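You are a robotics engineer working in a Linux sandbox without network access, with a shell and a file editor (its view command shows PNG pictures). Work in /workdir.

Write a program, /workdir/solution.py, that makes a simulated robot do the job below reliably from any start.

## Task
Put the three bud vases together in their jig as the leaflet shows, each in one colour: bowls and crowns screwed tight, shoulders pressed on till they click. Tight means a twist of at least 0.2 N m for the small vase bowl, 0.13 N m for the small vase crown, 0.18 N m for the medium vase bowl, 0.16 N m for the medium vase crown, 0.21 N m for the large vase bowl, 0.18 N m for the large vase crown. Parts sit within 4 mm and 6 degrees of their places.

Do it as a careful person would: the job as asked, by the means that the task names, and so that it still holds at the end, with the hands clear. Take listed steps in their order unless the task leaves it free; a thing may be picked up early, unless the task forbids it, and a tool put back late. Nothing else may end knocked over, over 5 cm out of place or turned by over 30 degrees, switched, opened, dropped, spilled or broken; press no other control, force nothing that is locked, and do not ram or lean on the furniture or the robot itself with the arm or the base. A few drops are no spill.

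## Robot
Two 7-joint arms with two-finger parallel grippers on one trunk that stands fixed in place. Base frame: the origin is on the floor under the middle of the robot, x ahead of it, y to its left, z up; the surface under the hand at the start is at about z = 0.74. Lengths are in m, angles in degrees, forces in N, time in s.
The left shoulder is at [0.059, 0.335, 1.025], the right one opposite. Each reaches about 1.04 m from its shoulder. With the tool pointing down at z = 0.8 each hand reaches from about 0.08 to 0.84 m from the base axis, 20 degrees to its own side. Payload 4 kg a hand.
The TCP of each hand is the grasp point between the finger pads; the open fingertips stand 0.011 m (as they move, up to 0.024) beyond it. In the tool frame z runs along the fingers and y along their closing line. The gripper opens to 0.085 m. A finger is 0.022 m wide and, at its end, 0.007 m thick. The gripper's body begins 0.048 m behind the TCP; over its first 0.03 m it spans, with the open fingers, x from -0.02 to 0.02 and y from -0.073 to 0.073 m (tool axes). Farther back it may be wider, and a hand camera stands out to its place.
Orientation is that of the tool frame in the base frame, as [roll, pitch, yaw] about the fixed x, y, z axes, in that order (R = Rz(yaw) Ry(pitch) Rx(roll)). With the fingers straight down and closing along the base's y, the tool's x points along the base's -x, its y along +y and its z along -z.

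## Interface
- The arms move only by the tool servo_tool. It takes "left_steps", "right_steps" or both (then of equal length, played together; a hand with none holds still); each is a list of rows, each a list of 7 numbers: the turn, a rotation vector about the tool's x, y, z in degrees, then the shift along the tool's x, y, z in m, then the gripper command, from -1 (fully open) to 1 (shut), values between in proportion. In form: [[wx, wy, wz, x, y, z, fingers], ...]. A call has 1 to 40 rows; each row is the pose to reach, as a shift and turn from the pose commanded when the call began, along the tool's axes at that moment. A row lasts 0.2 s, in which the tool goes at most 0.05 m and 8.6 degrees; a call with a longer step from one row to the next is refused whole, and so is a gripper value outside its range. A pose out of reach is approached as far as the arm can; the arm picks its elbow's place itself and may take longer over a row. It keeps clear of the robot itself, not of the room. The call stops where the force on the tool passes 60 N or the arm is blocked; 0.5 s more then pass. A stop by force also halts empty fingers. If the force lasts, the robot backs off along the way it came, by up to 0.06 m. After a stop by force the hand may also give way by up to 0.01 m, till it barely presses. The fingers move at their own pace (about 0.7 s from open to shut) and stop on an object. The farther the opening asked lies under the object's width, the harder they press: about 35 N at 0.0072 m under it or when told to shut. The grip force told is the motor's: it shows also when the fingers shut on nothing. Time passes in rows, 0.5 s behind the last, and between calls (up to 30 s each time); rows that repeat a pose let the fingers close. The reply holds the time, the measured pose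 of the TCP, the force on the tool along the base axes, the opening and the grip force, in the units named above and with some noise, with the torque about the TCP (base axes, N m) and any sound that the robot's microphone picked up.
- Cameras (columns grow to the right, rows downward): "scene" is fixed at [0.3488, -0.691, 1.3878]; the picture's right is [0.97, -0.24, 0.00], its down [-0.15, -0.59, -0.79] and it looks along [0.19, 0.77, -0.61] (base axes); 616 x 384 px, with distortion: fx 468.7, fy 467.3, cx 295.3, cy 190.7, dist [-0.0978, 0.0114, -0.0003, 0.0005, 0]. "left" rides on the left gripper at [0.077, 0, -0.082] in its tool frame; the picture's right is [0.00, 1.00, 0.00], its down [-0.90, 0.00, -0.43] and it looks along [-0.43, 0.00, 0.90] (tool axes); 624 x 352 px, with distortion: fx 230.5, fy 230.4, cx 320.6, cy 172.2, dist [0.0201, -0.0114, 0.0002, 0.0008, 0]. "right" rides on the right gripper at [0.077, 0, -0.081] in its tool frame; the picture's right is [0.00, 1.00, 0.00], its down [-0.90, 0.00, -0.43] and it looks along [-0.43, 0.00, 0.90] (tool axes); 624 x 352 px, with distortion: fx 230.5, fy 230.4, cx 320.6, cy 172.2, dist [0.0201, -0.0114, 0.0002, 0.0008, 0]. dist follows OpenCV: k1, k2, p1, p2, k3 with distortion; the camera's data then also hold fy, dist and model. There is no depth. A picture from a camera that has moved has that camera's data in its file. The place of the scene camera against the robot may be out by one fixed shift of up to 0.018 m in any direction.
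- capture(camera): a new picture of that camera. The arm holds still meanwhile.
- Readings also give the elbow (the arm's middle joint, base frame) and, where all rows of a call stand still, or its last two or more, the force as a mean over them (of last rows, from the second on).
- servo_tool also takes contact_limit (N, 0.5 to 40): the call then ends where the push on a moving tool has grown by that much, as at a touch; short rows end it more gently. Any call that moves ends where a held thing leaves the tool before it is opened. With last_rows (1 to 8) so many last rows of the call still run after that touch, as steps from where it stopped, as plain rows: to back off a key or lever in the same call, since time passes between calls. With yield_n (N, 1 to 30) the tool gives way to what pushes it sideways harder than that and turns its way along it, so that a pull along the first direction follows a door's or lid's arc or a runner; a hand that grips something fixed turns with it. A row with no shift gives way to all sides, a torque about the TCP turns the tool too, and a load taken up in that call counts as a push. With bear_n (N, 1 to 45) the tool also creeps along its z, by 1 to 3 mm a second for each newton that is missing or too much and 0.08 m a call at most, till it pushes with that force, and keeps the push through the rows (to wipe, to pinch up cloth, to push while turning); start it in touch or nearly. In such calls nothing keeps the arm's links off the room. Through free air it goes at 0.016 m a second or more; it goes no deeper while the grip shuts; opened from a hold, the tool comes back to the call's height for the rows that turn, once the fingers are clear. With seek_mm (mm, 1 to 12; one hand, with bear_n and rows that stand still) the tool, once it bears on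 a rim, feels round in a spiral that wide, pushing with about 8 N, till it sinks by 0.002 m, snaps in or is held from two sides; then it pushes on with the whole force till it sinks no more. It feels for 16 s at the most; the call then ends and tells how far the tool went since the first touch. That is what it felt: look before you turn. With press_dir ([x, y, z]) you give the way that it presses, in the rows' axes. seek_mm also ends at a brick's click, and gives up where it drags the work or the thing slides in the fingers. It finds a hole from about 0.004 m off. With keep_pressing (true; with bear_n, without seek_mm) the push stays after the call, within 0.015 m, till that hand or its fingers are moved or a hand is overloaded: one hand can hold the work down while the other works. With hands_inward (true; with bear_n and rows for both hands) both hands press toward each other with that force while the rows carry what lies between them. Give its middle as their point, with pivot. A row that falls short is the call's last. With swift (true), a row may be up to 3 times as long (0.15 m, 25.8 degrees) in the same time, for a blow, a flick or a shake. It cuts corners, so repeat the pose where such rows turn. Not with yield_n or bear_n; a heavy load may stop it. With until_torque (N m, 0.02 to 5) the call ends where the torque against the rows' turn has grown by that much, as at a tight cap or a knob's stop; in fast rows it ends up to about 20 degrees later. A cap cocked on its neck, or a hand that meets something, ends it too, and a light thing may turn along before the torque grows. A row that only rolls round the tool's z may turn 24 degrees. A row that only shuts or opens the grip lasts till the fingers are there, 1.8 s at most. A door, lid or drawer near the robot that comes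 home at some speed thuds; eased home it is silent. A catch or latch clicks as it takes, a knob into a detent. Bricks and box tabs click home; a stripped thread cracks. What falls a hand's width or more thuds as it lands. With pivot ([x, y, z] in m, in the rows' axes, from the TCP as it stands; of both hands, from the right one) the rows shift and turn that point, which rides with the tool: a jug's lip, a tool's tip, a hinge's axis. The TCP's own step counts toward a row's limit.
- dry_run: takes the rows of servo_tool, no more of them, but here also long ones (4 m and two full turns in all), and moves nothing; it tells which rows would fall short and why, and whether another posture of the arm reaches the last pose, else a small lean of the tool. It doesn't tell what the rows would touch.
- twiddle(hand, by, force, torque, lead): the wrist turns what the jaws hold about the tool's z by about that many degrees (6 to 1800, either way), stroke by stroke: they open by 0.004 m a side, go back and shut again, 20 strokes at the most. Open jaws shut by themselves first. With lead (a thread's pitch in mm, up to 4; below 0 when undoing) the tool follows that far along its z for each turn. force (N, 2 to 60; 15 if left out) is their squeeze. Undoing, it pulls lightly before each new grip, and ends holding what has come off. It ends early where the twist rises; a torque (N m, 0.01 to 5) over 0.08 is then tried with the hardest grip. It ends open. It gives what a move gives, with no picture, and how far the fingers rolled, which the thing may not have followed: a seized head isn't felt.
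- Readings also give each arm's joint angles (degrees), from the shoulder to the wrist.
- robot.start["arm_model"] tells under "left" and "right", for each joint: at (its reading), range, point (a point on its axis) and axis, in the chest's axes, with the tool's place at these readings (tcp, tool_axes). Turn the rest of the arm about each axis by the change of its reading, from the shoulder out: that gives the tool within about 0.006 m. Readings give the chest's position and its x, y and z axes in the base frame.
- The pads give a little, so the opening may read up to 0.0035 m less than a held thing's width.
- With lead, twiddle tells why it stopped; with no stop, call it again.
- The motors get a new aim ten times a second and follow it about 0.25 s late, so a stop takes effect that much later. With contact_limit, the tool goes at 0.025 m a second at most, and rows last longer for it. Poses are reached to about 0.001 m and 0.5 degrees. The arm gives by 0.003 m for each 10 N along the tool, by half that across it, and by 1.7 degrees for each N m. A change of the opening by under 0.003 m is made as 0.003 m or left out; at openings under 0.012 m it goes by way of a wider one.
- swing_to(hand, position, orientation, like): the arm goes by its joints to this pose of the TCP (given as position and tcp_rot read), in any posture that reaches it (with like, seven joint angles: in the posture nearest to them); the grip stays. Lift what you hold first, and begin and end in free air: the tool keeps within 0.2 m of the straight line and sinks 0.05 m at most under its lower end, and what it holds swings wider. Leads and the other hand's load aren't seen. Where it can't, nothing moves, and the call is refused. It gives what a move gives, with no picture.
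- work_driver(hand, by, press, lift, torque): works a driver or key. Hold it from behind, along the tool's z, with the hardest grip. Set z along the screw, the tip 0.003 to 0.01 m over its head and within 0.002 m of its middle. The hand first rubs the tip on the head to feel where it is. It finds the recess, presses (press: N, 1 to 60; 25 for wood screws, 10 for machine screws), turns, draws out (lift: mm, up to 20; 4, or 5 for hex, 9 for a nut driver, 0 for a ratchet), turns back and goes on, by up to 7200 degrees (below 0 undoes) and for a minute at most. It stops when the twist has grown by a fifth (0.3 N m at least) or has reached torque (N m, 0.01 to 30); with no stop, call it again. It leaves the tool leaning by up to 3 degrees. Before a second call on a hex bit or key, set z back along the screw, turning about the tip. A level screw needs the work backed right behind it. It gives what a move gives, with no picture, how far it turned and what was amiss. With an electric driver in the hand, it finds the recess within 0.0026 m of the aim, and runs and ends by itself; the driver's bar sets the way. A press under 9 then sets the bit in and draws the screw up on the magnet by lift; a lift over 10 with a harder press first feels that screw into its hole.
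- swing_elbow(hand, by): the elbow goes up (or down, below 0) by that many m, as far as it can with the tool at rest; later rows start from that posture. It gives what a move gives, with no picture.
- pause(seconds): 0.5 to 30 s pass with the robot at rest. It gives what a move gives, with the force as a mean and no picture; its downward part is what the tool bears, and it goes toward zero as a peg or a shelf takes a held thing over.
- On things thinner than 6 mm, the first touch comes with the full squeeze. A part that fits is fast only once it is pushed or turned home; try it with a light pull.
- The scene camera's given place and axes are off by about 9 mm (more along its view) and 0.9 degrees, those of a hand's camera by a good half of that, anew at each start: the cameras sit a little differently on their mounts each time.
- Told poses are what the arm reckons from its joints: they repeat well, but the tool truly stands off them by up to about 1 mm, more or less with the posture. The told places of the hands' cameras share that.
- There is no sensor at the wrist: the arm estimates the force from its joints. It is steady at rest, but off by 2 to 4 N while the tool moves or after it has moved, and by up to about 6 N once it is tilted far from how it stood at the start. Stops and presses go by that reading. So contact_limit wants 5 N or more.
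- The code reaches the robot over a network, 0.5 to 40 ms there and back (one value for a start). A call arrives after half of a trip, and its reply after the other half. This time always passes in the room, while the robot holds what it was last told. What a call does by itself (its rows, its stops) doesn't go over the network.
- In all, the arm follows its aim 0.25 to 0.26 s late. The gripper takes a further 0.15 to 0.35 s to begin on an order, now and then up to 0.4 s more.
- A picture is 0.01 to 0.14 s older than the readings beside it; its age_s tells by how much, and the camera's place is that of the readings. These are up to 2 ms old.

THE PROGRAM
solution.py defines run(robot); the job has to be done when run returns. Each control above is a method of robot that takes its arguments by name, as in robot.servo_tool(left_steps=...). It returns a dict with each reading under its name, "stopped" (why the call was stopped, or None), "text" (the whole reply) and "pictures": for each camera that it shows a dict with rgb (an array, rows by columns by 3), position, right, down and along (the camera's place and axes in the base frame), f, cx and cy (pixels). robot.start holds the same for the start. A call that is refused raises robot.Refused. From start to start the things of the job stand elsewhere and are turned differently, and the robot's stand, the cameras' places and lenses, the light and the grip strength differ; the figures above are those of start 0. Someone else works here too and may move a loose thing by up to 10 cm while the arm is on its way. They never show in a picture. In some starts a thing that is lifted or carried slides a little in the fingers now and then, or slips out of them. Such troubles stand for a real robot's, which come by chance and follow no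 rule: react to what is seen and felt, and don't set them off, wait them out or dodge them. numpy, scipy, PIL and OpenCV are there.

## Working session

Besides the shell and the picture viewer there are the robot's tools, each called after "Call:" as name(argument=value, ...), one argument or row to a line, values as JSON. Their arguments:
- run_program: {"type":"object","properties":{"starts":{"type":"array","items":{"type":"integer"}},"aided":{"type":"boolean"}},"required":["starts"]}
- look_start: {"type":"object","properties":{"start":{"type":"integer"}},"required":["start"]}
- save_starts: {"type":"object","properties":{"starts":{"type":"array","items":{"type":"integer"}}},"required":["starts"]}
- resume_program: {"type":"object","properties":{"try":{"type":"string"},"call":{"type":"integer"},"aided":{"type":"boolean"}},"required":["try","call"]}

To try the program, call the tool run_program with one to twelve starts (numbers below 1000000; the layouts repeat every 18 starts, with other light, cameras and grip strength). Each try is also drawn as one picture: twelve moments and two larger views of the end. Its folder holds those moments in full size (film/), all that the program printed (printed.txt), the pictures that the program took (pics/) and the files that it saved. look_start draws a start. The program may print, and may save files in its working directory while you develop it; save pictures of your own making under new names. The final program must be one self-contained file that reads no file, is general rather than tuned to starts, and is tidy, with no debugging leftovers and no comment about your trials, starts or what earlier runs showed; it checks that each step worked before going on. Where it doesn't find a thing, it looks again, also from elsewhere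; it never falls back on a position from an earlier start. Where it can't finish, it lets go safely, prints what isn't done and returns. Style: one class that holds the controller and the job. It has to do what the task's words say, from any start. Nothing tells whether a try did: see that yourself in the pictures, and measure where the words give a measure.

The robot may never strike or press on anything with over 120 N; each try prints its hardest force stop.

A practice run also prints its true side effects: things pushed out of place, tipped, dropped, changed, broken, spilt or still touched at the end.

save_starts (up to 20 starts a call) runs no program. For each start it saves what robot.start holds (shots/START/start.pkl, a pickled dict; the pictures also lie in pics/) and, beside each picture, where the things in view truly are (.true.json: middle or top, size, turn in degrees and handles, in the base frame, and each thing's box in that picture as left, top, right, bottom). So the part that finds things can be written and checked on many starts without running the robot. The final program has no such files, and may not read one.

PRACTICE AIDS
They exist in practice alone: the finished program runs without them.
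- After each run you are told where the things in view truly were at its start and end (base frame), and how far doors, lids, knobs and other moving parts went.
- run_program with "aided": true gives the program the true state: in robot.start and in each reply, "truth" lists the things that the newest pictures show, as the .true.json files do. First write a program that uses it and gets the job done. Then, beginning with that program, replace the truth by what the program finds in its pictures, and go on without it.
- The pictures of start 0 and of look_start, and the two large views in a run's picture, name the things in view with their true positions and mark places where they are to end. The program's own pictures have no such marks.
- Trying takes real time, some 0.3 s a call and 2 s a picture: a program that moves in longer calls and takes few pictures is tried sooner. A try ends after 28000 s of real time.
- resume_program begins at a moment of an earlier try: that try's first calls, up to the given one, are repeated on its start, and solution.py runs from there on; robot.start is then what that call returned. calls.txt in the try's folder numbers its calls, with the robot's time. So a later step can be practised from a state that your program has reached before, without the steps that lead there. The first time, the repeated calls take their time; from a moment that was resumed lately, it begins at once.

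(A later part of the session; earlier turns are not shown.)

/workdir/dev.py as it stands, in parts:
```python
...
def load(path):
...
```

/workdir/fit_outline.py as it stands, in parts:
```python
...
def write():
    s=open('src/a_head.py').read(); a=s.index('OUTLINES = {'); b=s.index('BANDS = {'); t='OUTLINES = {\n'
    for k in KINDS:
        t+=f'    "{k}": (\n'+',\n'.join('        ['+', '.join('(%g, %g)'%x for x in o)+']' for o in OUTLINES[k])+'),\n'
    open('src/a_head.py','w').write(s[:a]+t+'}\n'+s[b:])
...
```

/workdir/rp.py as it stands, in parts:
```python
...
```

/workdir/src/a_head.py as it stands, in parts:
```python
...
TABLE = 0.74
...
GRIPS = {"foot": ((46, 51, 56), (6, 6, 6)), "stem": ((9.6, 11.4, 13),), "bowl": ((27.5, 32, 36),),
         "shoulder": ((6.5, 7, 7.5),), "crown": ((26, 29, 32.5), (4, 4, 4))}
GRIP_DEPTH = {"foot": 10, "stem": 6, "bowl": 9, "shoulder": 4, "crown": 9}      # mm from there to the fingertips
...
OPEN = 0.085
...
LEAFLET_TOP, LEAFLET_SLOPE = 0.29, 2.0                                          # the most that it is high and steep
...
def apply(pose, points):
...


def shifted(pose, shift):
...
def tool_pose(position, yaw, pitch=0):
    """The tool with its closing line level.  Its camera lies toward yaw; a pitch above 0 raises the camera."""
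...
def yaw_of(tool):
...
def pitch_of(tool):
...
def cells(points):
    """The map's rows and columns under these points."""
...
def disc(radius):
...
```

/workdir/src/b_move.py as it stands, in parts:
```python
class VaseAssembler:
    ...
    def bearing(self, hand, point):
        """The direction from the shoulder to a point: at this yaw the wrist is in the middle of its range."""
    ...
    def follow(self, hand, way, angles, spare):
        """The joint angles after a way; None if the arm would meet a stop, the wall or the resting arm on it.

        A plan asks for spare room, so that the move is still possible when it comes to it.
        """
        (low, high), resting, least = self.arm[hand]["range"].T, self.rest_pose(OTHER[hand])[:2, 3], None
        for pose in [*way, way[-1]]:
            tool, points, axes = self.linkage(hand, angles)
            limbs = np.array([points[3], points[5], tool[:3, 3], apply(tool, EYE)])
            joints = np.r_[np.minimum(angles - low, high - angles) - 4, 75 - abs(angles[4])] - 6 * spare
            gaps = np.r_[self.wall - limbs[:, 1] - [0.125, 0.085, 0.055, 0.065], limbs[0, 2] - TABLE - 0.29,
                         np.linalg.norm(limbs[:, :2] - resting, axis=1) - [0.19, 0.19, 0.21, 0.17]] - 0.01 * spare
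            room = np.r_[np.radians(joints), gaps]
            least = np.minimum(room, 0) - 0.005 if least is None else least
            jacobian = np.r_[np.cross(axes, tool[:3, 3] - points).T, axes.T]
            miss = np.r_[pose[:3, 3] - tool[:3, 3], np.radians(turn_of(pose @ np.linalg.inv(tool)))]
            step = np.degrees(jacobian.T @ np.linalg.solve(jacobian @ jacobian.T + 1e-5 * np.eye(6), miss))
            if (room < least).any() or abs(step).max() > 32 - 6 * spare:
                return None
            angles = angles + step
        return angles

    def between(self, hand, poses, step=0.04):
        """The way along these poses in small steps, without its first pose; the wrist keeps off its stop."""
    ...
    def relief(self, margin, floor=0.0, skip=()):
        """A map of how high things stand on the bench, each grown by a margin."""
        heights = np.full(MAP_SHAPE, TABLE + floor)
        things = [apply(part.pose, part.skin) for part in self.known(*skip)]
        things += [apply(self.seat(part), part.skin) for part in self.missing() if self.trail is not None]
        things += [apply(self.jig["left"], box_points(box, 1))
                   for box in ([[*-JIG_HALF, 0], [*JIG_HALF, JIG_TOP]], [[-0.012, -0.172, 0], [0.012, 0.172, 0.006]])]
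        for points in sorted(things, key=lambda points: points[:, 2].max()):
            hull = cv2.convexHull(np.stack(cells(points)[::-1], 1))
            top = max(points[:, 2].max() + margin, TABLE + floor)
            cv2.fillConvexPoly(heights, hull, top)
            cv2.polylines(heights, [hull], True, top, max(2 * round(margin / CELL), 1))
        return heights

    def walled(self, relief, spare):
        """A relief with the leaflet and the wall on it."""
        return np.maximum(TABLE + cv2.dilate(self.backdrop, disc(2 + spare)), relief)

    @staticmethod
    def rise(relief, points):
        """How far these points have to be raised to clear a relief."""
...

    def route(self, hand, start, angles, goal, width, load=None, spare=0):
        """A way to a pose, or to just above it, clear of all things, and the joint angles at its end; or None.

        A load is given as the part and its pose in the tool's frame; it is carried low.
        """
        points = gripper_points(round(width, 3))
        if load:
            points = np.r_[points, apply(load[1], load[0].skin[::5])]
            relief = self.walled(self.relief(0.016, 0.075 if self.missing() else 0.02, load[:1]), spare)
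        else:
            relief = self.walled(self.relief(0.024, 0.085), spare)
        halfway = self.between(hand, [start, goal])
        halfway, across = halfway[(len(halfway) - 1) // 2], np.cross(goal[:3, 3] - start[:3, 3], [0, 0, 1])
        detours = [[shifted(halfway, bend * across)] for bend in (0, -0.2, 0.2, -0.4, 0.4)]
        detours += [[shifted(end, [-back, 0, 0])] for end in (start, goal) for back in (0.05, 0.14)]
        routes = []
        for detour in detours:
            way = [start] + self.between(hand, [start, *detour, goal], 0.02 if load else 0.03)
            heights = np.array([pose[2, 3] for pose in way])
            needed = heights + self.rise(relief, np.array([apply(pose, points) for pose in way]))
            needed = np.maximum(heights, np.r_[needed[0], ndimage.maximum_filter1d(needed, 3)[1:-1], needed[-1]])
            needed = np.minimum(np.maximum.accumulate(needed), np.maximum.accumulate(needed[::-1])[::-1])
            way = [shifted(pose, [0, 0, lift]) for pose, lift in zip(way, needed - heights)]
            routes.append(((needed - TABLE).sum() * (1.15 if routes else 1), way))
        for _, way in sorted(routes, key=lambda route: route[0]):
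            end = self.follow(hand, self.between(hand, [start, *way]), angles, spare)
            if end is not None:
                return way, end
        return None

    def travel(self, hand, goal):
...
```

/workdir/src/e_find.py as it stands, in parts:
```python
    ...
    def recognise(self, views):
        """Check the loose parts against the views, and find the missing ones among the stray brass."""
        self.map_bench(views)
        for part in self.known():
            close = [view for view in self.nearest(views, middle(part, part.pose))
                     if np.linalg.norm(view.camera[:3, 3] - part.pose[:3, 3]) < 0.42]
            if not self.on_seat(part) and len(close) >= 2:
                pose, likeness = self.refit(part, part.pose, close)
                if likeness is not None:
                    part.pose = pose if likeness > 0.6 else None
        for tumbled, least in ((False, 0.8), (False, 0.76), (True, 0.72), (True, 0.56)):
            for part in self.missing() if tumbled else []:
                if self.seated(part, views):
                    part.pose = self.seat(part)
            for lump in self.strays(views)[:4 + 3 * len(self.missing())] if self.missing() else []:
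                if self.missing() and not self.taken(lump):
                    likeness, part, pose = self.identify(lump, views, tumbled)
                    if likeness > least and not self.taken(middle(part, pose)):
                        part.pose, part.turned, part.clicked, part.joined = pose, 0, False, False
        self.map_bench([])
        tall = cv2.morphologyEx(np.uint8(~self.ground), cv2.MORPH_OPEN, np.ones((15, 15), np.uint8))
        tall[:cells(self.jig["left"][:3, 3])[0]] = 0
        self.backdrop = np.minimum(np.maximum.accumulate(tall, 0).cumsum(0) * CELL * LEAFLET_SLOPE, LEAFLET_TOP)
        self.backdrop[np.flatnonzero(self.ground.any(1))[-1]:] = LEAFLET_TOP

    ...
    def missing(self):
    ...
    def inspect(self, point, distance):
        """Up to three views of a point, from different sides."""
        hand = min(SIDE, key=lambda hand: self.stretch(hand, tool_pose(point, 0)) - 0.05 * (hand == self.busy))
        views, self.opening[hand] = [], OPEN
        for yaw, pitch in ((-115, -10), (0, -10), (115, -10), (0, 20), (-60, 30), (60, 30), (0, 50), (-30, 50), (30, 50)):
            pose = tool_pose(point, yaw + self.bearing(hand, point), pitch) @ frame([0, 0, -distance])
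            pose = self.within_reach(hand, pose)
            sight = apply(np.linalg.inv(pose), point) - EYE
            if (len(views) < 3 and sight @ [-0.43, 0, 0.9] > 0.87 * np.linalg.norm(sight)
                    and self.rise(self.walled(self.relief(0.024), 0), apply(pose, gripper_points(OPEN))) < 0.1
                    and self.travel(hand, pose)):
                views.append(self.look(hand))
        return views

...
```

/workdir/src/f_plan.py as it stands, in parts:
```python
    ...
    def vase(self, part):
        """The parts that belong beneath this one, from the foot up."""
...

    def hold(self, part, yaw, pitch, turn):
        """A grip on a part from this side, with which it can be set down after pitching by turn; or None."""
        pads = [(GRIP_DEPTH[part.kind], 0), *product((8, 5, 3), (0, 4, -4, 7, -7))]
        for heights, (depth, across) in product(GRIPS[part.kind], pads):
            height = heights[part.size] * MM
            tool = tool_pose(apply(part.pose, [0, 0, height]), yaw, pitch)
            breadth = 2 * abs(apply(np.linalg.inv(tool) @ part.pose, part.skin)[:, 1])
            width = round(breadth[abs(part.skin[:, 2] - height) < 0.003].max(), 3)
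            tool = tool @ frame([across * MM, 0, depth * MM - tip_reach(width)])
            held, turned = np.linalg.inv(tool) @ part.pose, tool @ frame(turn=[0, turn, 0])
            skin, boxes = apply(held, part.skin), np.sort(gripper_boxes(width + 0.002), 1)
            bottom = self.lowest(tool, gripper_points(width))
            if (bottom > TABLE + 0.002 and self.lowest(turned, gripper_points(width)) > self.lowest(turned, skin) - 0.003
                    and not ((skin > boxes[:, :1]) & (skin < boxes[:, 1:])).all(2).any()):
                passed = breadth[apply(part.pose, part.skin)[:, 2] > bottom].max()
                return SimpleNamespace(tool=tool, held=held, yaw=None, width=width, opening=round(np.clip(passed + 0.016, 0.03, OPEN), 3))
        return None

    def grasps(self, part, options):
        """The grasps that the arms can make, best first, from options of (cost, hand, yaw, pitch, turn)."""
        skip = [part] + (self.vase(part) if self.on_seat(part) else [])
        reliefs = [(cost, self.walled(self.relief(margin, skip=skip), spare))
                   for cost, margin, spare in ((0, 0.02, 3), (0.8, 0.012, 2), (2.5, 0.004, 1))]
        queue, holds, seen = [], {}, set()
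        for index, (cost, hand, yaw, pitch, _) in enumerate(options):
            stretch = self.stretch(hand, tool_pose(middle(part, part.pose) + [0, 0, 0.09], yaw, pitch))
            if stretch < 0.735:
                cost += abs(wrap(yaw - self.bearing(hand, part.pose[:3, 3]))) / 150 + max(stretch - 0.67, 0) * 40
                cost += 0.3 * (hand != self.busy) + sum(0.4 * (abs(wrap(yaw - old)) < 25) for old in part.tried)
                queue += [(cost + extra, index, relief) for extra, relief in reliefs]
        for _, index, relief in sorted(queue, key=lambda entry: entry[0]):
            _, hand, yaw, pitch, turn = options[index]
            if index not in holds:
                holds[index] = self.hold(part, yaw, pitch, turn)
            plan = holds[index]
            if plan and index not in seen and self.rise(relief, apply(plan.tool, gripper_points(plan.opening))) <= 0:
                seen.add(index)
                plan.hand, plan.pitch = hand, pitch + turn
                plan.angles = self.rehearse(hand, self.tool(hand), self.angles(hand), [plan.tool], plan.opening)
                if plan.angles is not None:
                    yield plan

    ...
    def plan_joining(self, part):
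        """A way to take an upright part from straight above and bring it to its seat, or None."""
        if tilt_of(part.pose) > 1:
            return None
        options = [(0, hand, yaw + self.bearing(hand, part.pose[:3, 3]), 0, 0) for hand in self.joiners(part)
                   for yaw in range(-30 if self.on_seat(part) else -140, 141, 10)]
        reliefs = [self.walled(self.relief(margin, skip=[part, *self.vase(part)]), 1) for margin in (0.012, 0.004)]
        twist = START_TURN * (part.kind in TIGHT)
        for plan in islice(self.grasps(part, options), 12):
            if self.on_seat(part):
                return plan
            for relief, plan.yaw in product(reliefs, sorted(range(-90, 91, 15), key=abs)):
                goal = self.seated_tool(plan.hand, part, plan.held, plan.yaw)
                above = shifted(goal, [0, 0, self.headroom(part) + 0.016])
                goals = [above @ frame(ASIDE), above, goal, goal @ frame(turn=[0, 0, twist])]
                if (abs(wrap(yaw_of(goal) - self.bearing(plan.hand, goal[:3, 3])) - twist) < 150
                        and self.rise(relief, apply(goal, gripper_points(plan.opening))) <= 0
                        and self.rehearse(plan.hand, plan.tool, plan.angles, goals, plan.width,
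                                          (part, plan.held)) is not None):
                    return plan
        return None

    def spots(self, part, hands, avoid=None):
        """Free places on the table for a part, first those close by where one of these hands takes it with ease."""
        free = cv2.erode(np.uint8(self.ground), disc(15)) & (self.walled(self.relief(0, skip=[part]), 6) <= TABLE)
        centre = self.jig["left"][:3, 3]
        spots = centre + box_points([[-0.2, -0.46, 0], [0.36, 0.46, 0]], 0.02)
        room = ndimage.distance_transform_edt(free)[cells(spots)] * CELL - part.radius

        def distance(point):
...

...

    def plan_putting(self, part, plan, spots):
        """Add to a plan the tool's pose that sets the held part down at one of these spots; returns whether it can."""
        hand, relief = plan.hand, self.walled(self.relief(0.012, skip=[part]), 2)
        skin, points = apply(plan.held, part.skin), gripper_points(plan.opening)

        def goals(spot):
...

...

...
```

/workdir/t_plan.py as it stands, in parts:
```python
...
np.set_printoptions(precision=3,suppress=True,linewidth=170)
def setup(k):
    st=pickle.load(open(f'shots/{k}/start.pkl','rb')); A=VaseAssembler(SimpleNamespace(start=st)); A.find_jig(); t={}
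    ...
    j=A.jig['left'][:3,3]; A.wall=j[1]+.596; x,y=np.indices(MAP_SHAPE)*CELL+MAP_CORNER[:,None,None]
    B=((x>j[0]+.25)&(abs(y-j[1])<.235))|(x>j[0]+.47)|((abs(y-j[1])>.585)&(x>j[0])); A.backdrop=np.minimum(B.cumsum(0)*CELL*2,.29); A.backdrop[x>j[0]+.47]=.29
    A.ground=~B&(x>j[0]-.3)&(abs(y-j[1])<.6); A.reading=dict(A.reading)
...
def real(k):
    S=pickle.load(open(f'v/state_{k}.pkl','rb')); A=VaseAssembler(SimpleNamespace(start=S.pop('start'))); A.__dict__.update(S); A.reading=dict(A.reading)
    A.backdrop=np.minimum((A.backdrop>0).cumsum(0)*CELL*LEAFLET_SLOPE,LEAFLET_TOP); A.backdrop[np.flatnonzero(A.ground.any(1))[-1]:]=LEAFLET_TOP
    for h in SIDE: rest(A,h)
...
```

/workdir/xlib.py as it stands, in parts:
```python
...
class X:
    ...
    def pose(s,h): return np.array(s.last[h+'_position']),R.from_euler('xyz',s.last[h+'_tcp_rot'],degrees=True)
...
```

View /workdir/v/a.png

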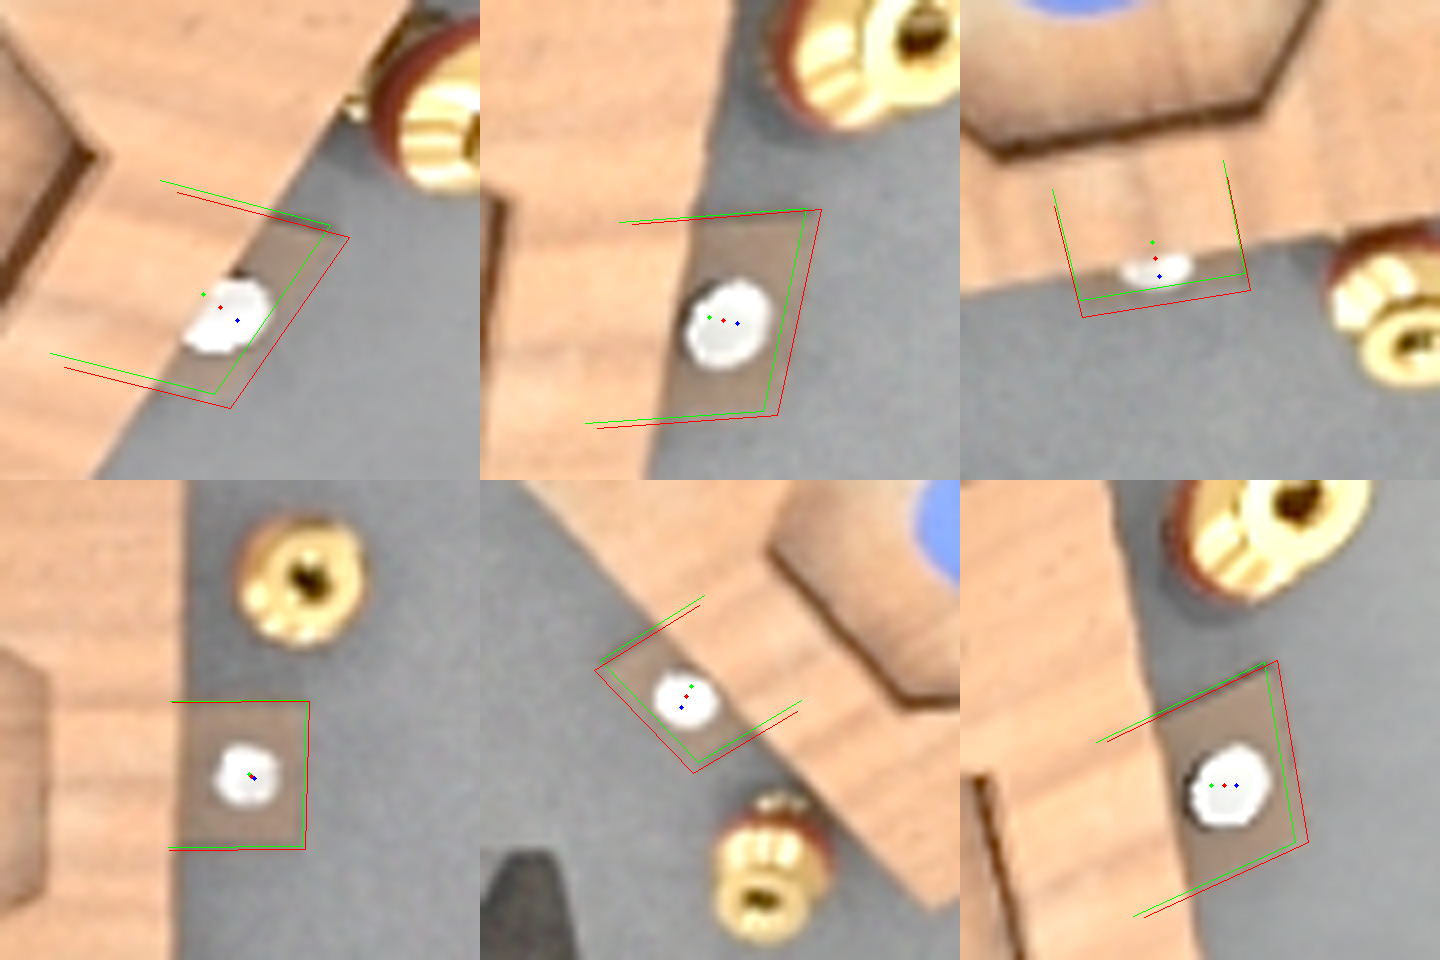

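```bash
cd /workdir && cat > ed.py <<'E'
def sub(f,a,b,n=1):
    f='src/'+f if '/' not in f and f[1]=='_' and f[0]!='t' else f
    s=open(f).read(); assert s.count(a)==n,(f,a,s.count(a)); open(f,'w').write(s.replace(a,b))
E
python3 - <<'E'
from ed import sub
sub('b_move.py','''        """A relief with the leaflet and the wall on it."""
        return np.maximum(TABLE + cv2.dilate(self.backdrop, disc(2 + spare)), relief)
''','''        """A relief with the leaflet and the wall on it, grown by so many cells."""
        return np.maximum(TABLE + cv2.dilate(self.backdrop, disc(spare)), relief)
''')
sub('b_move.py','[0.012, 0.172, 0.006]','[0.012, 0.172, 0.004]')
sub('b_move.py','[0.125, 0.085, 0.055, 0.065]','[0.118, 0.085, 0.055, 0.065]')
sub('b_move.py','''            relief = self.walled(self.relief(0.016, 0.075 if self.missing() else 0.02, load[:1]), spare)
        else:
            relief = self.walled(self.relief(0.024, 0.085), spare)
''','''            relief = self.relief(0.016, 0.075 if self.missing() else 0.02, load[:1])
        else:
            relief = self.relief(0.024, 0.085)
''')
sub('b_move.py','''        detours += [[shifted(end, [-back, 0, 0])] for end in (start, goal) for back in (0.05, 0.14)]
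        routes = []
        for detour in detours:
            way = [start] + self.between(hand, [start, *detour, goal], 0.02 if load else 0.03)
            heights = np.array([pose[2, 3] for pose in way])
            needed = heights + self.rise(relief, np.array([apply(pose, points) for pose in way]))
            needed = np.maximum(heights, np.r_[needed[0], ndimage.maximum_filter1d(needed, 3)[1:-1], needed[-1]])
            needed = np.minimum(np.maximum.accumulate(needed), np.maximum.accumulate(needed[::-1])[::-1])
            way = [shifted(pose, [0, 0, lift]) for pose, lift in zip(way, needed - heights)]
            routes.append(((needed - TABLE).sum() * (1.15 if routes else 1), way))
        for _, way in sorted(routes, key=lambda route: route[0]):
            end = self.follow(hand, self.between(hand, [start, *way]), angles, spare)
            if end is not None:
                return way, end
        return None
''','''        detours += [tool_pose(end[:3, 3] - [back, 0, 0], yaw, pitch_of(end)) for end in (start, goal)
                    for back in (0.05, 0.14) for yaw in (yaw_of(end), self.bearing(hand, end[:3, 3]))]
        ways = [[start] + self.between(hand, [start, detour, goal], 0.02 if load else 0.03) for detour in detours]
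        for margin in (4, 0):
            walled = self.walled(relief, margin + spare)
            raised = [self.raised(way, walled, points) for way in ways]
            for way in sorted(raised, key=lambda way: sum(pose[2, 3] - TABLE for pose in way)
                              * (1 if way is raised[0] else 1.15)):
                end = self.follow(hand, self.between(hand, [start, *way]), angles, spare)
                if end is not None:
                    return way, end
        return None
''')
sub('b_move.py','''        detours = [[shifted(halfway, bend * across)] for bend''','''        detours = [shifted(halfway, bend * across) for bend''')
sub('b_move.py','''    def route(self,''','''    def raised(self, way, relief, points):
        """A way lifted, in one arch, until these points of the tool clear a relief."""
        heights = np.array([pose[2, 3] for pose in way])
        needed = heights + self.rise(relief, np.array([apply(pose, points) for pose in way]))
        needed = np.maximum(heights, np.r_[needed[0], ndimage.maximum_filter1d(needed, 3)[1:-1], needed[-1]])
        needed = np.minimum(np.maximum.accumulate(needed), np.maximum.accumulate(needed[::-1])[::-1])
        return [shifted(pose, [0, 0, lift]) for pose, lift in zip(way, needed - heights)]

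    def route(self,''')
sub('e_find.py','[-1]:] = LEAFLET_TOP','[-1]:] = 0.6')
sub('t_plan.py','[-1]:]=LEAFLET_TOP','[-1]:]=.6')
sub('t_plan.py','A.backdrop[x>j[0]+.47]=.29','A.backdrop[x>j[0]+.47]=.6')
sub('t_plan.py','(abs(y-j[1])<.235)','(abs(y-j[1]-LEAF.get(int(k),0))<.22)')
sub('t_plan.py','def setup(k):','LEAF={2:-.072,12:.077,17:0,11:.02}\ndef setup(k):')
sub('e_find.py','self.walled(self.relief(0.024), 0)','self.walled(self.relief(0.024), 4)')
sub('a_head.py','"shoulder": ((6.5, 7, 7.5),), "crown"','"shoulder": ((6.5, 7, 7.5), (9, 10, 11)), "crown"')
sub('f_plan.py','''    def hold(self, part, yaw, pitch, turn):
        """A grip on a part from this side, with which it can be set down after pitching by turn; or None."""
        pads = [(GRIP_DEPTH[part.kind], 0), *product((8, 5, 3), (0, 4, -4, 7, -7))]
        for heights, (depth, across) in product(GRIPS[part.kind], pads):
''','''    def hold(self, part, yaw, pitch, turn, snug):
        """A grip on a part from this side, with which it can be set down after pitching by turn; or None.

        A snug grip, for a part that is hemmed in, is shallow and opens the fingers less.
        """
        pads = [(GRIP_DEPTH[part.kind], 0), *product((8, 5, 3), (0, 4, -4, 7, -7))]
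        for heights, (depth, across) in product(GRIPS[part.kind], pads[-5:] if snug else pads):
''')
sub('f_plan.py','''                return SimpleNamespace(tool=tool, held=held, yaw=None, width=width, opening=round(np.clip(passed + 0.016, 0.03, OPEN), 3))
''','''                opening = round(np.clip(passed + (0.01 if snug else 0.016), 0.03, OPEN), 3)
                return SimpleNamespace(tool=tool, held=held, yaw=None, width=width, opening=opening)
''')
sub('f_plan.py','''        reliefs = [(cost, self.walled(self.relief(margin, skip=skip), spare))
                   for cost, margin, spare in ((0, 0.02, 3), (0.8, 0.012, 2), (2.5, 0.004, 1))]
''','''        tiers = [(cost, self.walled(self.relief(margin, skip=skip), spare), cost > 3)
                 for cost, margin, spare in ((0, 0.02, 5), (0.8, 0.012, 4), (2.5, 0.004, 2), (3.5, 0.002, 1))]
''')
sub('f_plan.py','''                queue += [(cost + extra, index, relief) for extra, relief in reliefs]
        for _, index, relief in sorted(queue, key=lambda entry: entry[0]):
            _, hand, yaw, pitch, turn = options[index]
            if index not in holds:
                holds[index] = self.hold(part, yaw, pitch, turn)
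            plan = holds[index]
''','''                queue += [(cost + extra, index, relief, snug) for extra, relief, snug in tiers]
        for _, index, relief, snug in sorted(queue, key=lambda entry: entry[0]):
            _, hand, yaw, pitch, turn = options[index]
            if (index, snug) not in holds:
                holds[index, snug] = self.hold(part, yaw, pitch, turn, snug)
            plan = holds[index, snug]
''')
sub('f_plan.py','skip=[part, *self.vase(part)]), 1)','skip=[part, *self.vase(part)]), 4)')
sub('f_plan.py','self.relief(0, skip=[part]), 6)','self.relief(0, skip=[part]), 8)')
sub('f_plan.py','self.relief(0.012, skip=[part]), 2)','self.relief(0.012, skip=[part]), 5)')
E
python3 mkdev.py; python3 lint.py; python3 t_plan.py r0 r1 r3 r5 r12 r13 2 4 6 7 8 9 10 11 14 15 16 17
```

```text
long lines: [299, 614, 826, 895, 923, 1001, 1106, 1123, 1126, 1252]
r0 [0.511 0.08 ] 2s L0 L0 L0 L0 R0 L0 r0>L0 R0 R0 L0 L0 r15>R-45 L0 R0 l25>L0
r1 [ 0.561 -0.021] 2s L0 L0 L0 R0 L0 R0 R0 R0 r20>R0 R0 r25>L0 R-30 R0 R0 l50>R0
r3 [0.511 0.031] 1s L0 L0 L0 L0 L0 R0 R0 R0 R0 R0 L0 R-45 L0 r25>R0 L0
r5 [0.611 0.079] 4s L0 L0 L0 L0 L0 L0 L0 r10>L0 R0 r60>L0 L0 r20>R30 l20>L0 L0 l20>R0
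r12 [0.561 0.08 ] 2s L0 L0 L0 r0>L0 L0 l15>R0 L0 L0 r15>R0 L0 L0 L-45 L0 r30>R0 L0
r13 [ 0.562 -0.119] 2s L0 L0 l0>R0 L0 R0 R0 R0 R0 R0 R0 r15>R0 R-45 l20>L0 R0 l0>R0
2 [ 0.56  -0.033] 11s L0 L0 l20>L0 L0 L0 l0>R0 R0 R0 R0 R0 L0 l5>R-45 l15>L0 R0 R0
4 [ 0.566 -0.042] 3s L0 L0 l0>R0 R0 L0 r25>R0 R0 L0 R0 R0 L0 R-30 R0 r40>R0 l0>R0
6 [ 0.608 -0.075] 12s L0 L0 l25>R0 R0 R0 l10>R0 r20>R0 R0 R0 R0 l15>R0 R-45 L0 r25>R0 l0>R0
7 [ 0.563 -0.033] 2s L0 L0 L0 l35>L0 L0 l0>R0 r15>R0 R0 R0 R0 R0 R-45 L0 R0 l5>R0
8 [ 0.611 -0.081] 11s L0 l0>R0 l25>R0 r15>R0 R0 R0 r15>R0 R0 R0 R0 R0 R-45 L0 R0 l15>R0
9 [ 0.563 -0.024] 12s L0 L0 L0 L0 l15>L0 l0>R0 r15>R0 R0 R0 R0 l20>L0 R-45 L0 R0 l0>R0
10 [ 0.611 -0.069] 12s L0 L0 l20>R0 r15>R0 l10>R0 R0 R0 R0 R0 r15>R0 l25>R0 r35>R-45 L0 r20>R0 l0>R0
11 [0.569 0.024] 2s L0 L0 L0 l15>L0 L0 L0 r0>L0 R0 R0 r0>L0 L0 R-45 r5>L0 r35>R0 l10>R0
14 [ 0.554 -0.096] 12s L0 L0 l0>R0 L0 l20>L0 R0 R0 L0 r35>R0 R0 R0 R-45 R0 R0 l35>R0
15 [ 0.605 -0.015] 12s L0 L0 l0>R0 L0 l15>L0 l0>R0 r10>L0 R0 R0 r20>L0 l15>L0 r15>R-45 L0 R0 l0>R0
16 [ 0.557 -0.006] 2s L0 L0 L0 L0 R0 R0 R0 L0 r15>R0 r15>R0 R0 R-45 l25>L0 R0 l45>R0
17 [ 0.512 -0.072] 11s L0 L0 L0 L0 R0 r20>R0 r-5>R0 R0 R0 R0 L0 R-45 R0 R0 l0>R0
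```

Call:
run_program(
  starts=[1,5],
  aided=true,
)

```text
start 1: the program ran to its end; ended at 1386 s after 521 calls; force stops 0; side effects: none; picture: runs/017_start1/film.png
truly, at the start (base frame, m): small vase foot middle [0.678, 0.082, 0.768], turned 66.0 degrees; small vase stem middle [0.633, -0.06, 0.75], turned -123.0 degrees; medium vase foot middle [0.722, 0.247, 0.771], turned 58.0 degrees; medium vase stem middle [0.592, 0.271, 0.751], turned 28.0 degrees; large vase foot middle [0.4, 0.187, 0.774], turned 73.0 degrees; large vase stem middle [0.54, -0.255, 0.753], turned 66.0 degrees; small vase bowl middle [0.454, -0.296, 0.757], turned -58.0 degrees; small vase shoulder middle [0.623, -0.316, 0.759], turned -24.0 degrees; small vase crown middle [0.694, -0.054, 0.754], turned 88.0 degrees; medium vase bowl middle [0.671, -0.411, 0.759], turned -122.0 degrees; medium vase shoulder middle [0.769, 0.011, 0.762], turned -59.0 degrees; medium vase crown middle [0.7, -0.124, 0.755], turned 3.0 degrees; large vase bowl middle [0.813, -0.347, 0.761], turned 85.0 degrees; large vase shoulder middle [0.622, -0.226, 0.764], turned -56.0 degrees; large vase crown middle [0.927, 0.252, 0.757], turned -100.0 degrees
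truly, at the end (base frame, m): small vase foot middle [0.562, 0.08, 0.778], turned 89.0 degrees; small vase stem middle [0.561, 0.081, 0.789], turned -121.0 degrees; medium vase foot middle [0.562, -0.02, 0.781], turned 90.0 degrees; medium vase stem middle [0.562, -0.02, 0.794], turned 33.0 degrees; large vase foot middle [0.562, -0.12, 0.784], turned 90.0 degrees; large vase stem middle [0.562, -0.119, 0.799], turned 55.0 degrees; small vase bowl middle [0.562, 0.08, 0.816], turned -113.0 degrees; small vase shoulder middle [0.562, 0.08, 0.848], turned -77.0 degrees; small vase crown middle [0.562, 0.08, 0.875], turned 23.0 degrees; medium vase bowl middle [0.562, -0.02, 0.825], turned 83.0 degrees; medium vase shoulder middle [0.562, -0.02, 0.861], turned -29.0 degrees; medium vase crown middle [0.562, -0.02, 0.893], turned -15.0 degrees; large vase bowl middle [0.562, -0.12, 0.833], turned 103.0 degrees; large vase shoulder middle [0.562, -0.12, 0.875], turned -72.0 degrees; large vase crown middle [0.562, -0.12, 0.91], turned -100.0 degrees
all three vases are put together
1386.2 #521 END real 1772s cpu 43s elbow-wall 0.132 {'servo_tool': (377, 879), 'swing_to': (7, 16), 'capture': (126, 136), 'twiddle': (11, 702)}

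start 5: the program ran to its end; ended at 1197 s after 461 calls; force stops 0; side effects: none; picture: runs/017_start5/film.png
truly, at the start (base frame, m): small vase foot middle [0.528, 0.133, 0.768], turned -122.0 degrees; small vase stem middle [0.643, -0.089, 0.75], turned 91.0 degrees; medium vase foot middle [0.769, 0.275, 0.771], turned 41.0 degrees; medium vase stem middle [0.505, 0.415, 0.751], turned -176.0 degrees; large vase foot middle [0.514, 0.269, 0.774], turned -97.0 degrees; large vase stem middle [0.491, 0.031, 0.753], turned 173.0 degrees; small vase bowl middle [0.41, -0.121, 0.757], turned -103.0 degrees; small vase shoulder middle [0.972, -0.166, 0.759], turned -92.0 degrees; small vase crown middle [0.759, 0.055, 0.754], turned -140.0 degrees; medium vase bowl middle [0.769, -0.271, 0.759], turned 103.0 degrees; medium vase shoulder middle [0.731, 0.145, 0.762], turned 74.0 degrees; medium vase crown middle [0.544, -0.193, 0.755], turned 65.0 degrees; large vase bowl middle [0.701, -0.169, 0.761], turned -58.0 degrees; large vase shoulder middle [0.744, -0.033, 0.764], turned 133.0 degrees; large vase crown middle [0.818, 0.483, 0.757], turned -20.0 degrees
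truly, at the end (base frame, m): large vase crown middle [0.612, -0.02, 0.91], turned -147.0 degrees
all three vases are put together
1196.9 #461 END real 1595s cpu 29s elbow-wall 0.190 {'servo_tool': (338, 747), 'swing_to': (4, 8), 'capture': (110, 124), 'twiddle': (9, 689)}
```

```bash
cd /workdir; cp -r src v/src_017; cut -c1-210 runs/017_start1/log.txt | grep -v "confirm 0\.[89]"
```

```text
   9.2 #3    square_up right [-32.0, 16.0, -47.0, 87.0, 12.0, 82.0, 22.0] [-3.0, 12.0, -9.0, 88.0, 2.0, 81.0, 32.0] []
  81.2 #49 recognise 22 views 22s missing [] moved []
  81.2 #49    jig [0.5608, -0.0209] [0.5616, -0.0203] wall 0.572 tilted []
  81.2 #49 PICK small foot left [0.677, 0.082, 0.8] yaw -22 pitch 0->0 w 0.005 to seat
 108.0 #51    square_up right [-60.0, -1.0, -28.0, 108.0, -1.0, 72.0, 32.0] [-60.0, -1.0, -28.0, 108.0, -1.0, 72.0, 32.0] []
 131.1 #68    servo {'contact_limit': 6} gap 0.2 F [0.7, 0.6, 0.4] ['stopped in row 9  touch']
joined the small vase foot
 134.1 #70 PICK medium foot left [0.721, 0.246, 0.805] yaw -8 pitch 0->0 w 0.006 to seat
 156.8 #86    servo {'contact_limit': 6} gap 0.0 F [0.5, -0.6, 1.1] ['stopped in row 9  touch']
joined the medium vase foot
 159.6 #88 PICK large foot left [0.399, 0.186, 0.81] yaw -24 pitch 0->0 w 0.008 to seat
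 184.3 #106    servo {'contact_limit': 6} gap -0.2 F [-0.2, -0.7, -0.7] ['stopped in row 9  touch']
joined the large vase foot
 187.3 #108 PICK small stem right [0.633, -0.06, 0.767] yaw -5 pitch 0->0 w 0.02 to seat
 213.5 #124    measure 0.83 [-0.1, -0.4] err[-0.5, -0.7, -0.6] tilt 0 dyaw -1.0 | held err[-0.7, -0.0, 0.0] tilt 0
 221.7 #129    servo {'contact_limit': 6} gap 0.2 F [-1.2, -2.2, 2.2] ['stopped in row 19  touch']
joined the small vase stem
 226.4 #132    square_up right [30.0, 59.0, -25.0, 51.0, 22.0, 74.0, -50.0] [40.0, 56.0, 3.0, 52.0, -3.0, 72.0, -38.0] []
 226.4 #132 PICK medium stem left [0.591, 0.27, 0.769] yaw -7 pitch 0->0 w 0.02 to seat
 235.1 #135    square_up right [-12.0, -2.0, 19.0, 109.0, 1.0, 72.0, 30.0] [-32.0, -1.0, -1.0, 109.0, 0.0, 72.0, 31.0] []
 252.8 #147    measure 0.84 [0.0, 0.6] err[-1.2, -0.3, -0.6] tilt 0 dyaw -0.1 | held err[-1.4, -0.5, 0.2] tilt 1
 261.2 #152    servo {'contact_limit': 6} gap 0.3 F [0.7, -1.0, 1.1] ['stopped in row 20  touch']
joined the medium vase stem
 264.1 #154 PICK large stem right [0.538, -0.256, 0.771] yaw 9 pitch 0->0 w 0.021 to seat
 284.6 #167    measure 0.78 [-0.2, -0.6] err[-0.5, 0.1, -0.2] tilt 0 dyaw 0.0 | held err[-1.4, -0.3, -0.6] tilt 4
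 291.9 #172    servo {'contact_limit': 6} gap 11.6 F [0.0, -0.6, 0.6] ['stopped in row 15  touch']
 295.2 #173    servo {'bear_n': 10, 'seek_mm': 3} gap -0.0 F [-0.2, -0.2, 3.0] ['the right tool went since the first touch: [-0.0006, -0.0006, -0.0098]', 'stopped in row 4 : it sank and bears again, or is held 
joined the large vase stem
 298.2 #175 PICK small bowl right [0.453, -0.296, 0.78] yaw 5 pitch 0->0 w 0.044 to seat
 317.6 #190    measure 0.82 [-0.4, -0.3] err[-0.8, -0.6, 0.3] tilt 0 | held err[-1.0, -0.2, 0.0] tilt 0
 323.6 #195    servo {'contact_limit': 6} gap 0.2 F [-0.7, -1.5, 1.1] ['stopped in row 8  touch']
 326.9 #196    servo {'bear_n': 5} gap -0.1 F [-0.7, -2.3, 5.5] []
 388.6 #197    twiddle 1260 ['fingers rolled: 750.0', 'strokes: 5']
 429.0 #198    twiddle 1260 ['fingers rolled: 277.0', 'strokes: 4', 'stopped: the twist at the wrist rose to the torque asked for']
joined the small vase bowl
 431.6 #200 PICK medium bowl right [0.671, -0.412, 0.783] yaw -7 pitch 0->0 w 0.052 to seat
 453.4 #215    measure 0.85 [-0.1, 0.4] err[-0.5, -0.9, -0.0] tilt 0 | held err[-0.8, -2.4, 1.0] tilt 6
 456.1 #217    servo {'contact_limit': 6} gap 3.8 F [-0.8, -2.2, 0.3] ['stopped in row 5  touch']
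 471.1 #218    servo {'bear_n': 10, 'seek_mm': 3}  F [-1.6, -1.5, 2.8] ['the right tool went since the first touch: [0.0061, 0.01, -0.0071]', 'stopped in row 4 : it sank and bears again, or is held from two sid
 495.0 #220    twiddle 1260 ['fingers rolled: 50.0', 'strokes: 1', 'stopped: the grip shut on nothing']
 497.0 #221    twiddle 1260 ['fingers rolled: 0.0', 'strokes: 0', 'stopped: the jaws are shut, and hold nothing']
setback: the medium vase bowl has left the fingers
 510.3 #227 recognise 3 views 1s missing [] moved []
 510.3 #227    found medium bowl [0.714, 0.246, 0.749] tilt 59 err[-0.7, -2.4, -0.2] tilt 58
 531.0 #234 recognise 3 views 1s missing [] moved []
 531.0 #234    found medium bowl [0.712, 0.249, 0.749] tilt 59 err[-0.8, -1.5, -0.2] tilt 58
 531.0 #234 PICK medium bowl left [0.693, 0.223, 0.776] yaw 54 pitch 20->-35 w 0.052 to [0.67, 0.23]
 554.2 #246 PICK medium bowl left [0.669, 0.239, 0.783] yaw -39 pitch 0->0 w 0.052 to seat
 570.4 #259    servo {}  F [0.8, -1.3, -0.5] ['stopped in row 8 : the held thing left the tool']
setback: the medium vase bowl slipped out of the fingers
 585.4 #266 recognise 3 views 1s missing [] moved []
 585.4 #266    found medium bowl [0.623, 0.17, 0.749] tilt 60 err[-1.6, -1.5, -0.2] tilt 58
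 602.7 #272 recognise 3 views 1s missing [] moved []
 602.7 #272    found medium bowl [0.623, 0.17, 0.749] tilt 60 err[-1.4, -1.2, -0.1] tilt 58
 602.7 #272 PICK medium bowl left [0.639, 0.198, 0.776] yaw -120 pitch 20->-35 w 0.052 to [0.65, 0.19]
 629.8 #286 PICK medium bowl left [0.65, 0.199, 0.783] yaw 27 pitch 0->0 w 0.052 to seat
 651.7 #301    measure 0.84 [-0.5, -0.6] err[-1.7, -0.6, -0.0] tilt 0 | held err[-2.0, -0.1, 0.2] tilt 0
 657.4 #306    servo {'contact_limit': 6} gap -0.0 F [0.0, -1.1, -0.4] ['stopped in row 7  touch']
 660.6 #307    servo {'bear_n': 5} gap 0.1 F [-0.4, 1.3, 6.0] []
 722.2 #308    twiddle 1260 ['fingers rolled: 840.0', 'strokes: 6']
 748.3 #309    twiddle 1260 ['fingers rolled: 150.0', 'strokes: 3', 'stopped: the twist at the wrist rose to the torque asked for']
joined the medium vase bowl
 750.9 #311 PICK large bowl right [0.81, -0.348, 0.785] yaw -1 pitch 20->20 w 0.06 to [0.67, -0.42]
 777.1 #325    servo {'contact_limit': 6}  F [-2.0, -0.7, 1.8] ['stopped in row 13  touch']
 778.6 #326 PICK large bowl right [0.671, -0.422, 0.786] yaw -28 pitch 0->0 w 0.06 to seat
 797.7 #341    measure 0.74 [-0.3, -0.7] err[-0.6, 0.0, -0.3] tilt 0 | held err[0.9, -0.7, 0.3] tilt 1
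 803.3 #346    servo {'contact_limit': 6} gap 0.1 F [-0.9, -2.3, 1.3] ['stopped in row 6  touch']
 806.6 #347    servo {'bear_n': 5} gap -0.3 F [-1.8, -2.3, 3.8] []
 866.6 #348    twiddle 1260 ['fingers rolled: 790.0', 'strokes: 5']
 902.6 #349    twiddle 1260 ['fingers rolled: 193.0', 'strokes: 4', 'stopped: the twist at the wrist rose to the torque asked for']
joined the large vase bowl
 904.9 #351 PICK small shoulder right [0.623, -0.316, 0.764] yaw 52 pitch 0->0 w 0.043 to seat
 926.6 #366    measure 0.88 [-0.4, 0.1] err[-0.8, -0.2, 0.1] tilt 0 | held err[-0.5, -0.2, -0.1] tilt 0
 930.8 #369    servo {'contact_limit': 6} gap -0.4 F [-1.5, -0.9, 2.1] ['stopped in row 8  touch']
 932.9 #370    servo {'bear_n': 26} gap -5.2 F [-7.4, -6.4, 25.9] []
 935.0 #371    servo {'bear_n': 34} gap -34.7 F [-7.0, -7.7, 32.0] ['heard: snap']
joined the small vase shoulder
 939.7 #374 PICK medium shoulder right [0.767, 0.01, 0.766] yaw 26 pitch 25->25 w 0.051 to [0.65, 0.2]
 961.9 #388 PICK medium shoulder left [0.651, 0.199, 0.763] yaw -13 pitch 0->0 w 0.051 to seat
 991.9 #404    measure 0.93 [-1.1, -0.3] err[-1.3, -1.2, -0.0] tilt 0 | held err[-0.8, -1.4, 0.3] tilt 0
 996.8 #408    servo {'contact_limit': 6} gap 0.1 F [-0.1, -0.8, 1.7] ['stopped in row 7  touch']
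 998.9 #409    servo {'bear_n': 26} gap -1.2 F [-5.5, 3.6, 25.2] ['heard: snap']
joined the medium vase shoulder
1003.7 #412 PICK large shoulder right [0.621, -0.227, 0.763] yaw -29 pitch 0->0 w 0.058 to seat
1027.3 #426    measure 0.89 [-0.2, 0.0] err[-0.5, 0.8, 0.4] tilt 0 | held err[-0.0, -0.6, -0.3] tilt 0
1032.3 #430    servo {'contact_limit': 6} gap 0.0 F [1.1, -1.6, 0.4] ['stopped in row 7  touch']
1034.4 #431    servo {'bear_n': 26} gap -1.1 F [-5.6, -2.7, 24.0] ['heard: snap']
joined the large vase shoulder
1038.7 #434 PICK small crown right [0.692, -0.055, 0.779] yaw 64 pitch 0->0 w 0.037 to seat
1056.8 #446    measure 0.81 [-0.1, 0.4] err[-0.6, 0.1, -0.0] tilt 0 | held err[0.2, 0.4, -0.1] tilt 0
1060.0 #448    servo {'contact_limit': 6} gap 0.3 F [-0.7, -2.0, 1.0] ['stopped in row 7  touch']
1063.3 #449    servo {'bear_n': 5} gap -0.2 F [-1.8, -2.5, 3.4] []
1132.3 #450    twiddle 900 ['fingers rolled: 609.0', 'strokes: 6', 'stopped: the twist at the wrist rose to the torque asked for']
joined the small vase crown
1134.5 #452 PICK medium crown right [0.7, -0.125, 0.782] yaw 18 pitch 0->0 w 0.043 to seat
1154.5 #467    measure 0.87 [-0.5, -0.2] err[-0.9, -0.4, 0.5] tilt 0 | held err[-0.2, 1.0, -0.1] tilt 0
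1159.2 #471    servo {'contact_limit': 6} gap 0.4 F [-2.8, -0.8, 1.4] ['stopped in row 6  touch']
1162.5 #472    servo {'bear_n': 5} gap -0.1 F [-1.0, -2.0, 4.1] []
1227.6 #473    twiddle 900 ['fingers rolled: 604.0', 'strokes: 6', 'stopped: the twist at the wrist rose to the torque asked for']
joined the medium vase crown
1229.8 #475 PICK large crown left [0.914, 0.257, 0.784] yaw -26 pitch 50->50 w 0.049 to [0.41, 0.03]
1237.1 #477    square_up right [-13.0, -2.0, 18.0, 110.0, 0.0, 72.0, 31.0] [-41.0, -1.0, -10.0, 109.0, -0.0, 72.0, 32.0] []
1268.1 #492    servo {'contact_limit': 6}  F [-0.2, -1.0, 0.3] ['stopped in row 13  touch']
1269.6 #493 PICK large crown right [0.419, 0.038, 0.784] yaw 46 pitch 0->0 w 0.05 to seat
1302.3 #510    measure 0.73 [0.1, 0.5] err[-0.2, 0.2, -0.6] tilt 0 | held err[-0.4, 0.3, -0.4] tilt 0
1308.3 #515    servo {'contact_limit': 6} gap -0.3 F [-3.3, -1.8, -0.2] ['stopped in row 8  touch']
1311.6 #516    servo {'bear_n': 5} gap -0.6 F [-1.4, -2.3, 4.0] []
1377.7 #517    twiddle 900 ['fingers rolled: 623.0', 'strokes: 6', 'stopped: the twist at the wrist rose to the torque asked for']
joined the large vase crown
1386.2 #521    square_up right [-18.0, -2.0, 13.0, 110.0, 0.0, 72.0, 31.0] [-39.0, -1.0, -7.0, 109.0, -0.0, 72.0, 32.0] []
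all three vases are put together
1386.2 #521 END real 1772s cpu 43s elbow-wall 0.132 {'servo_tool': (377, 879), 'swing_to': (7, 16), 'capture': (126, 136), 'twiddle': (11, 702)}
```

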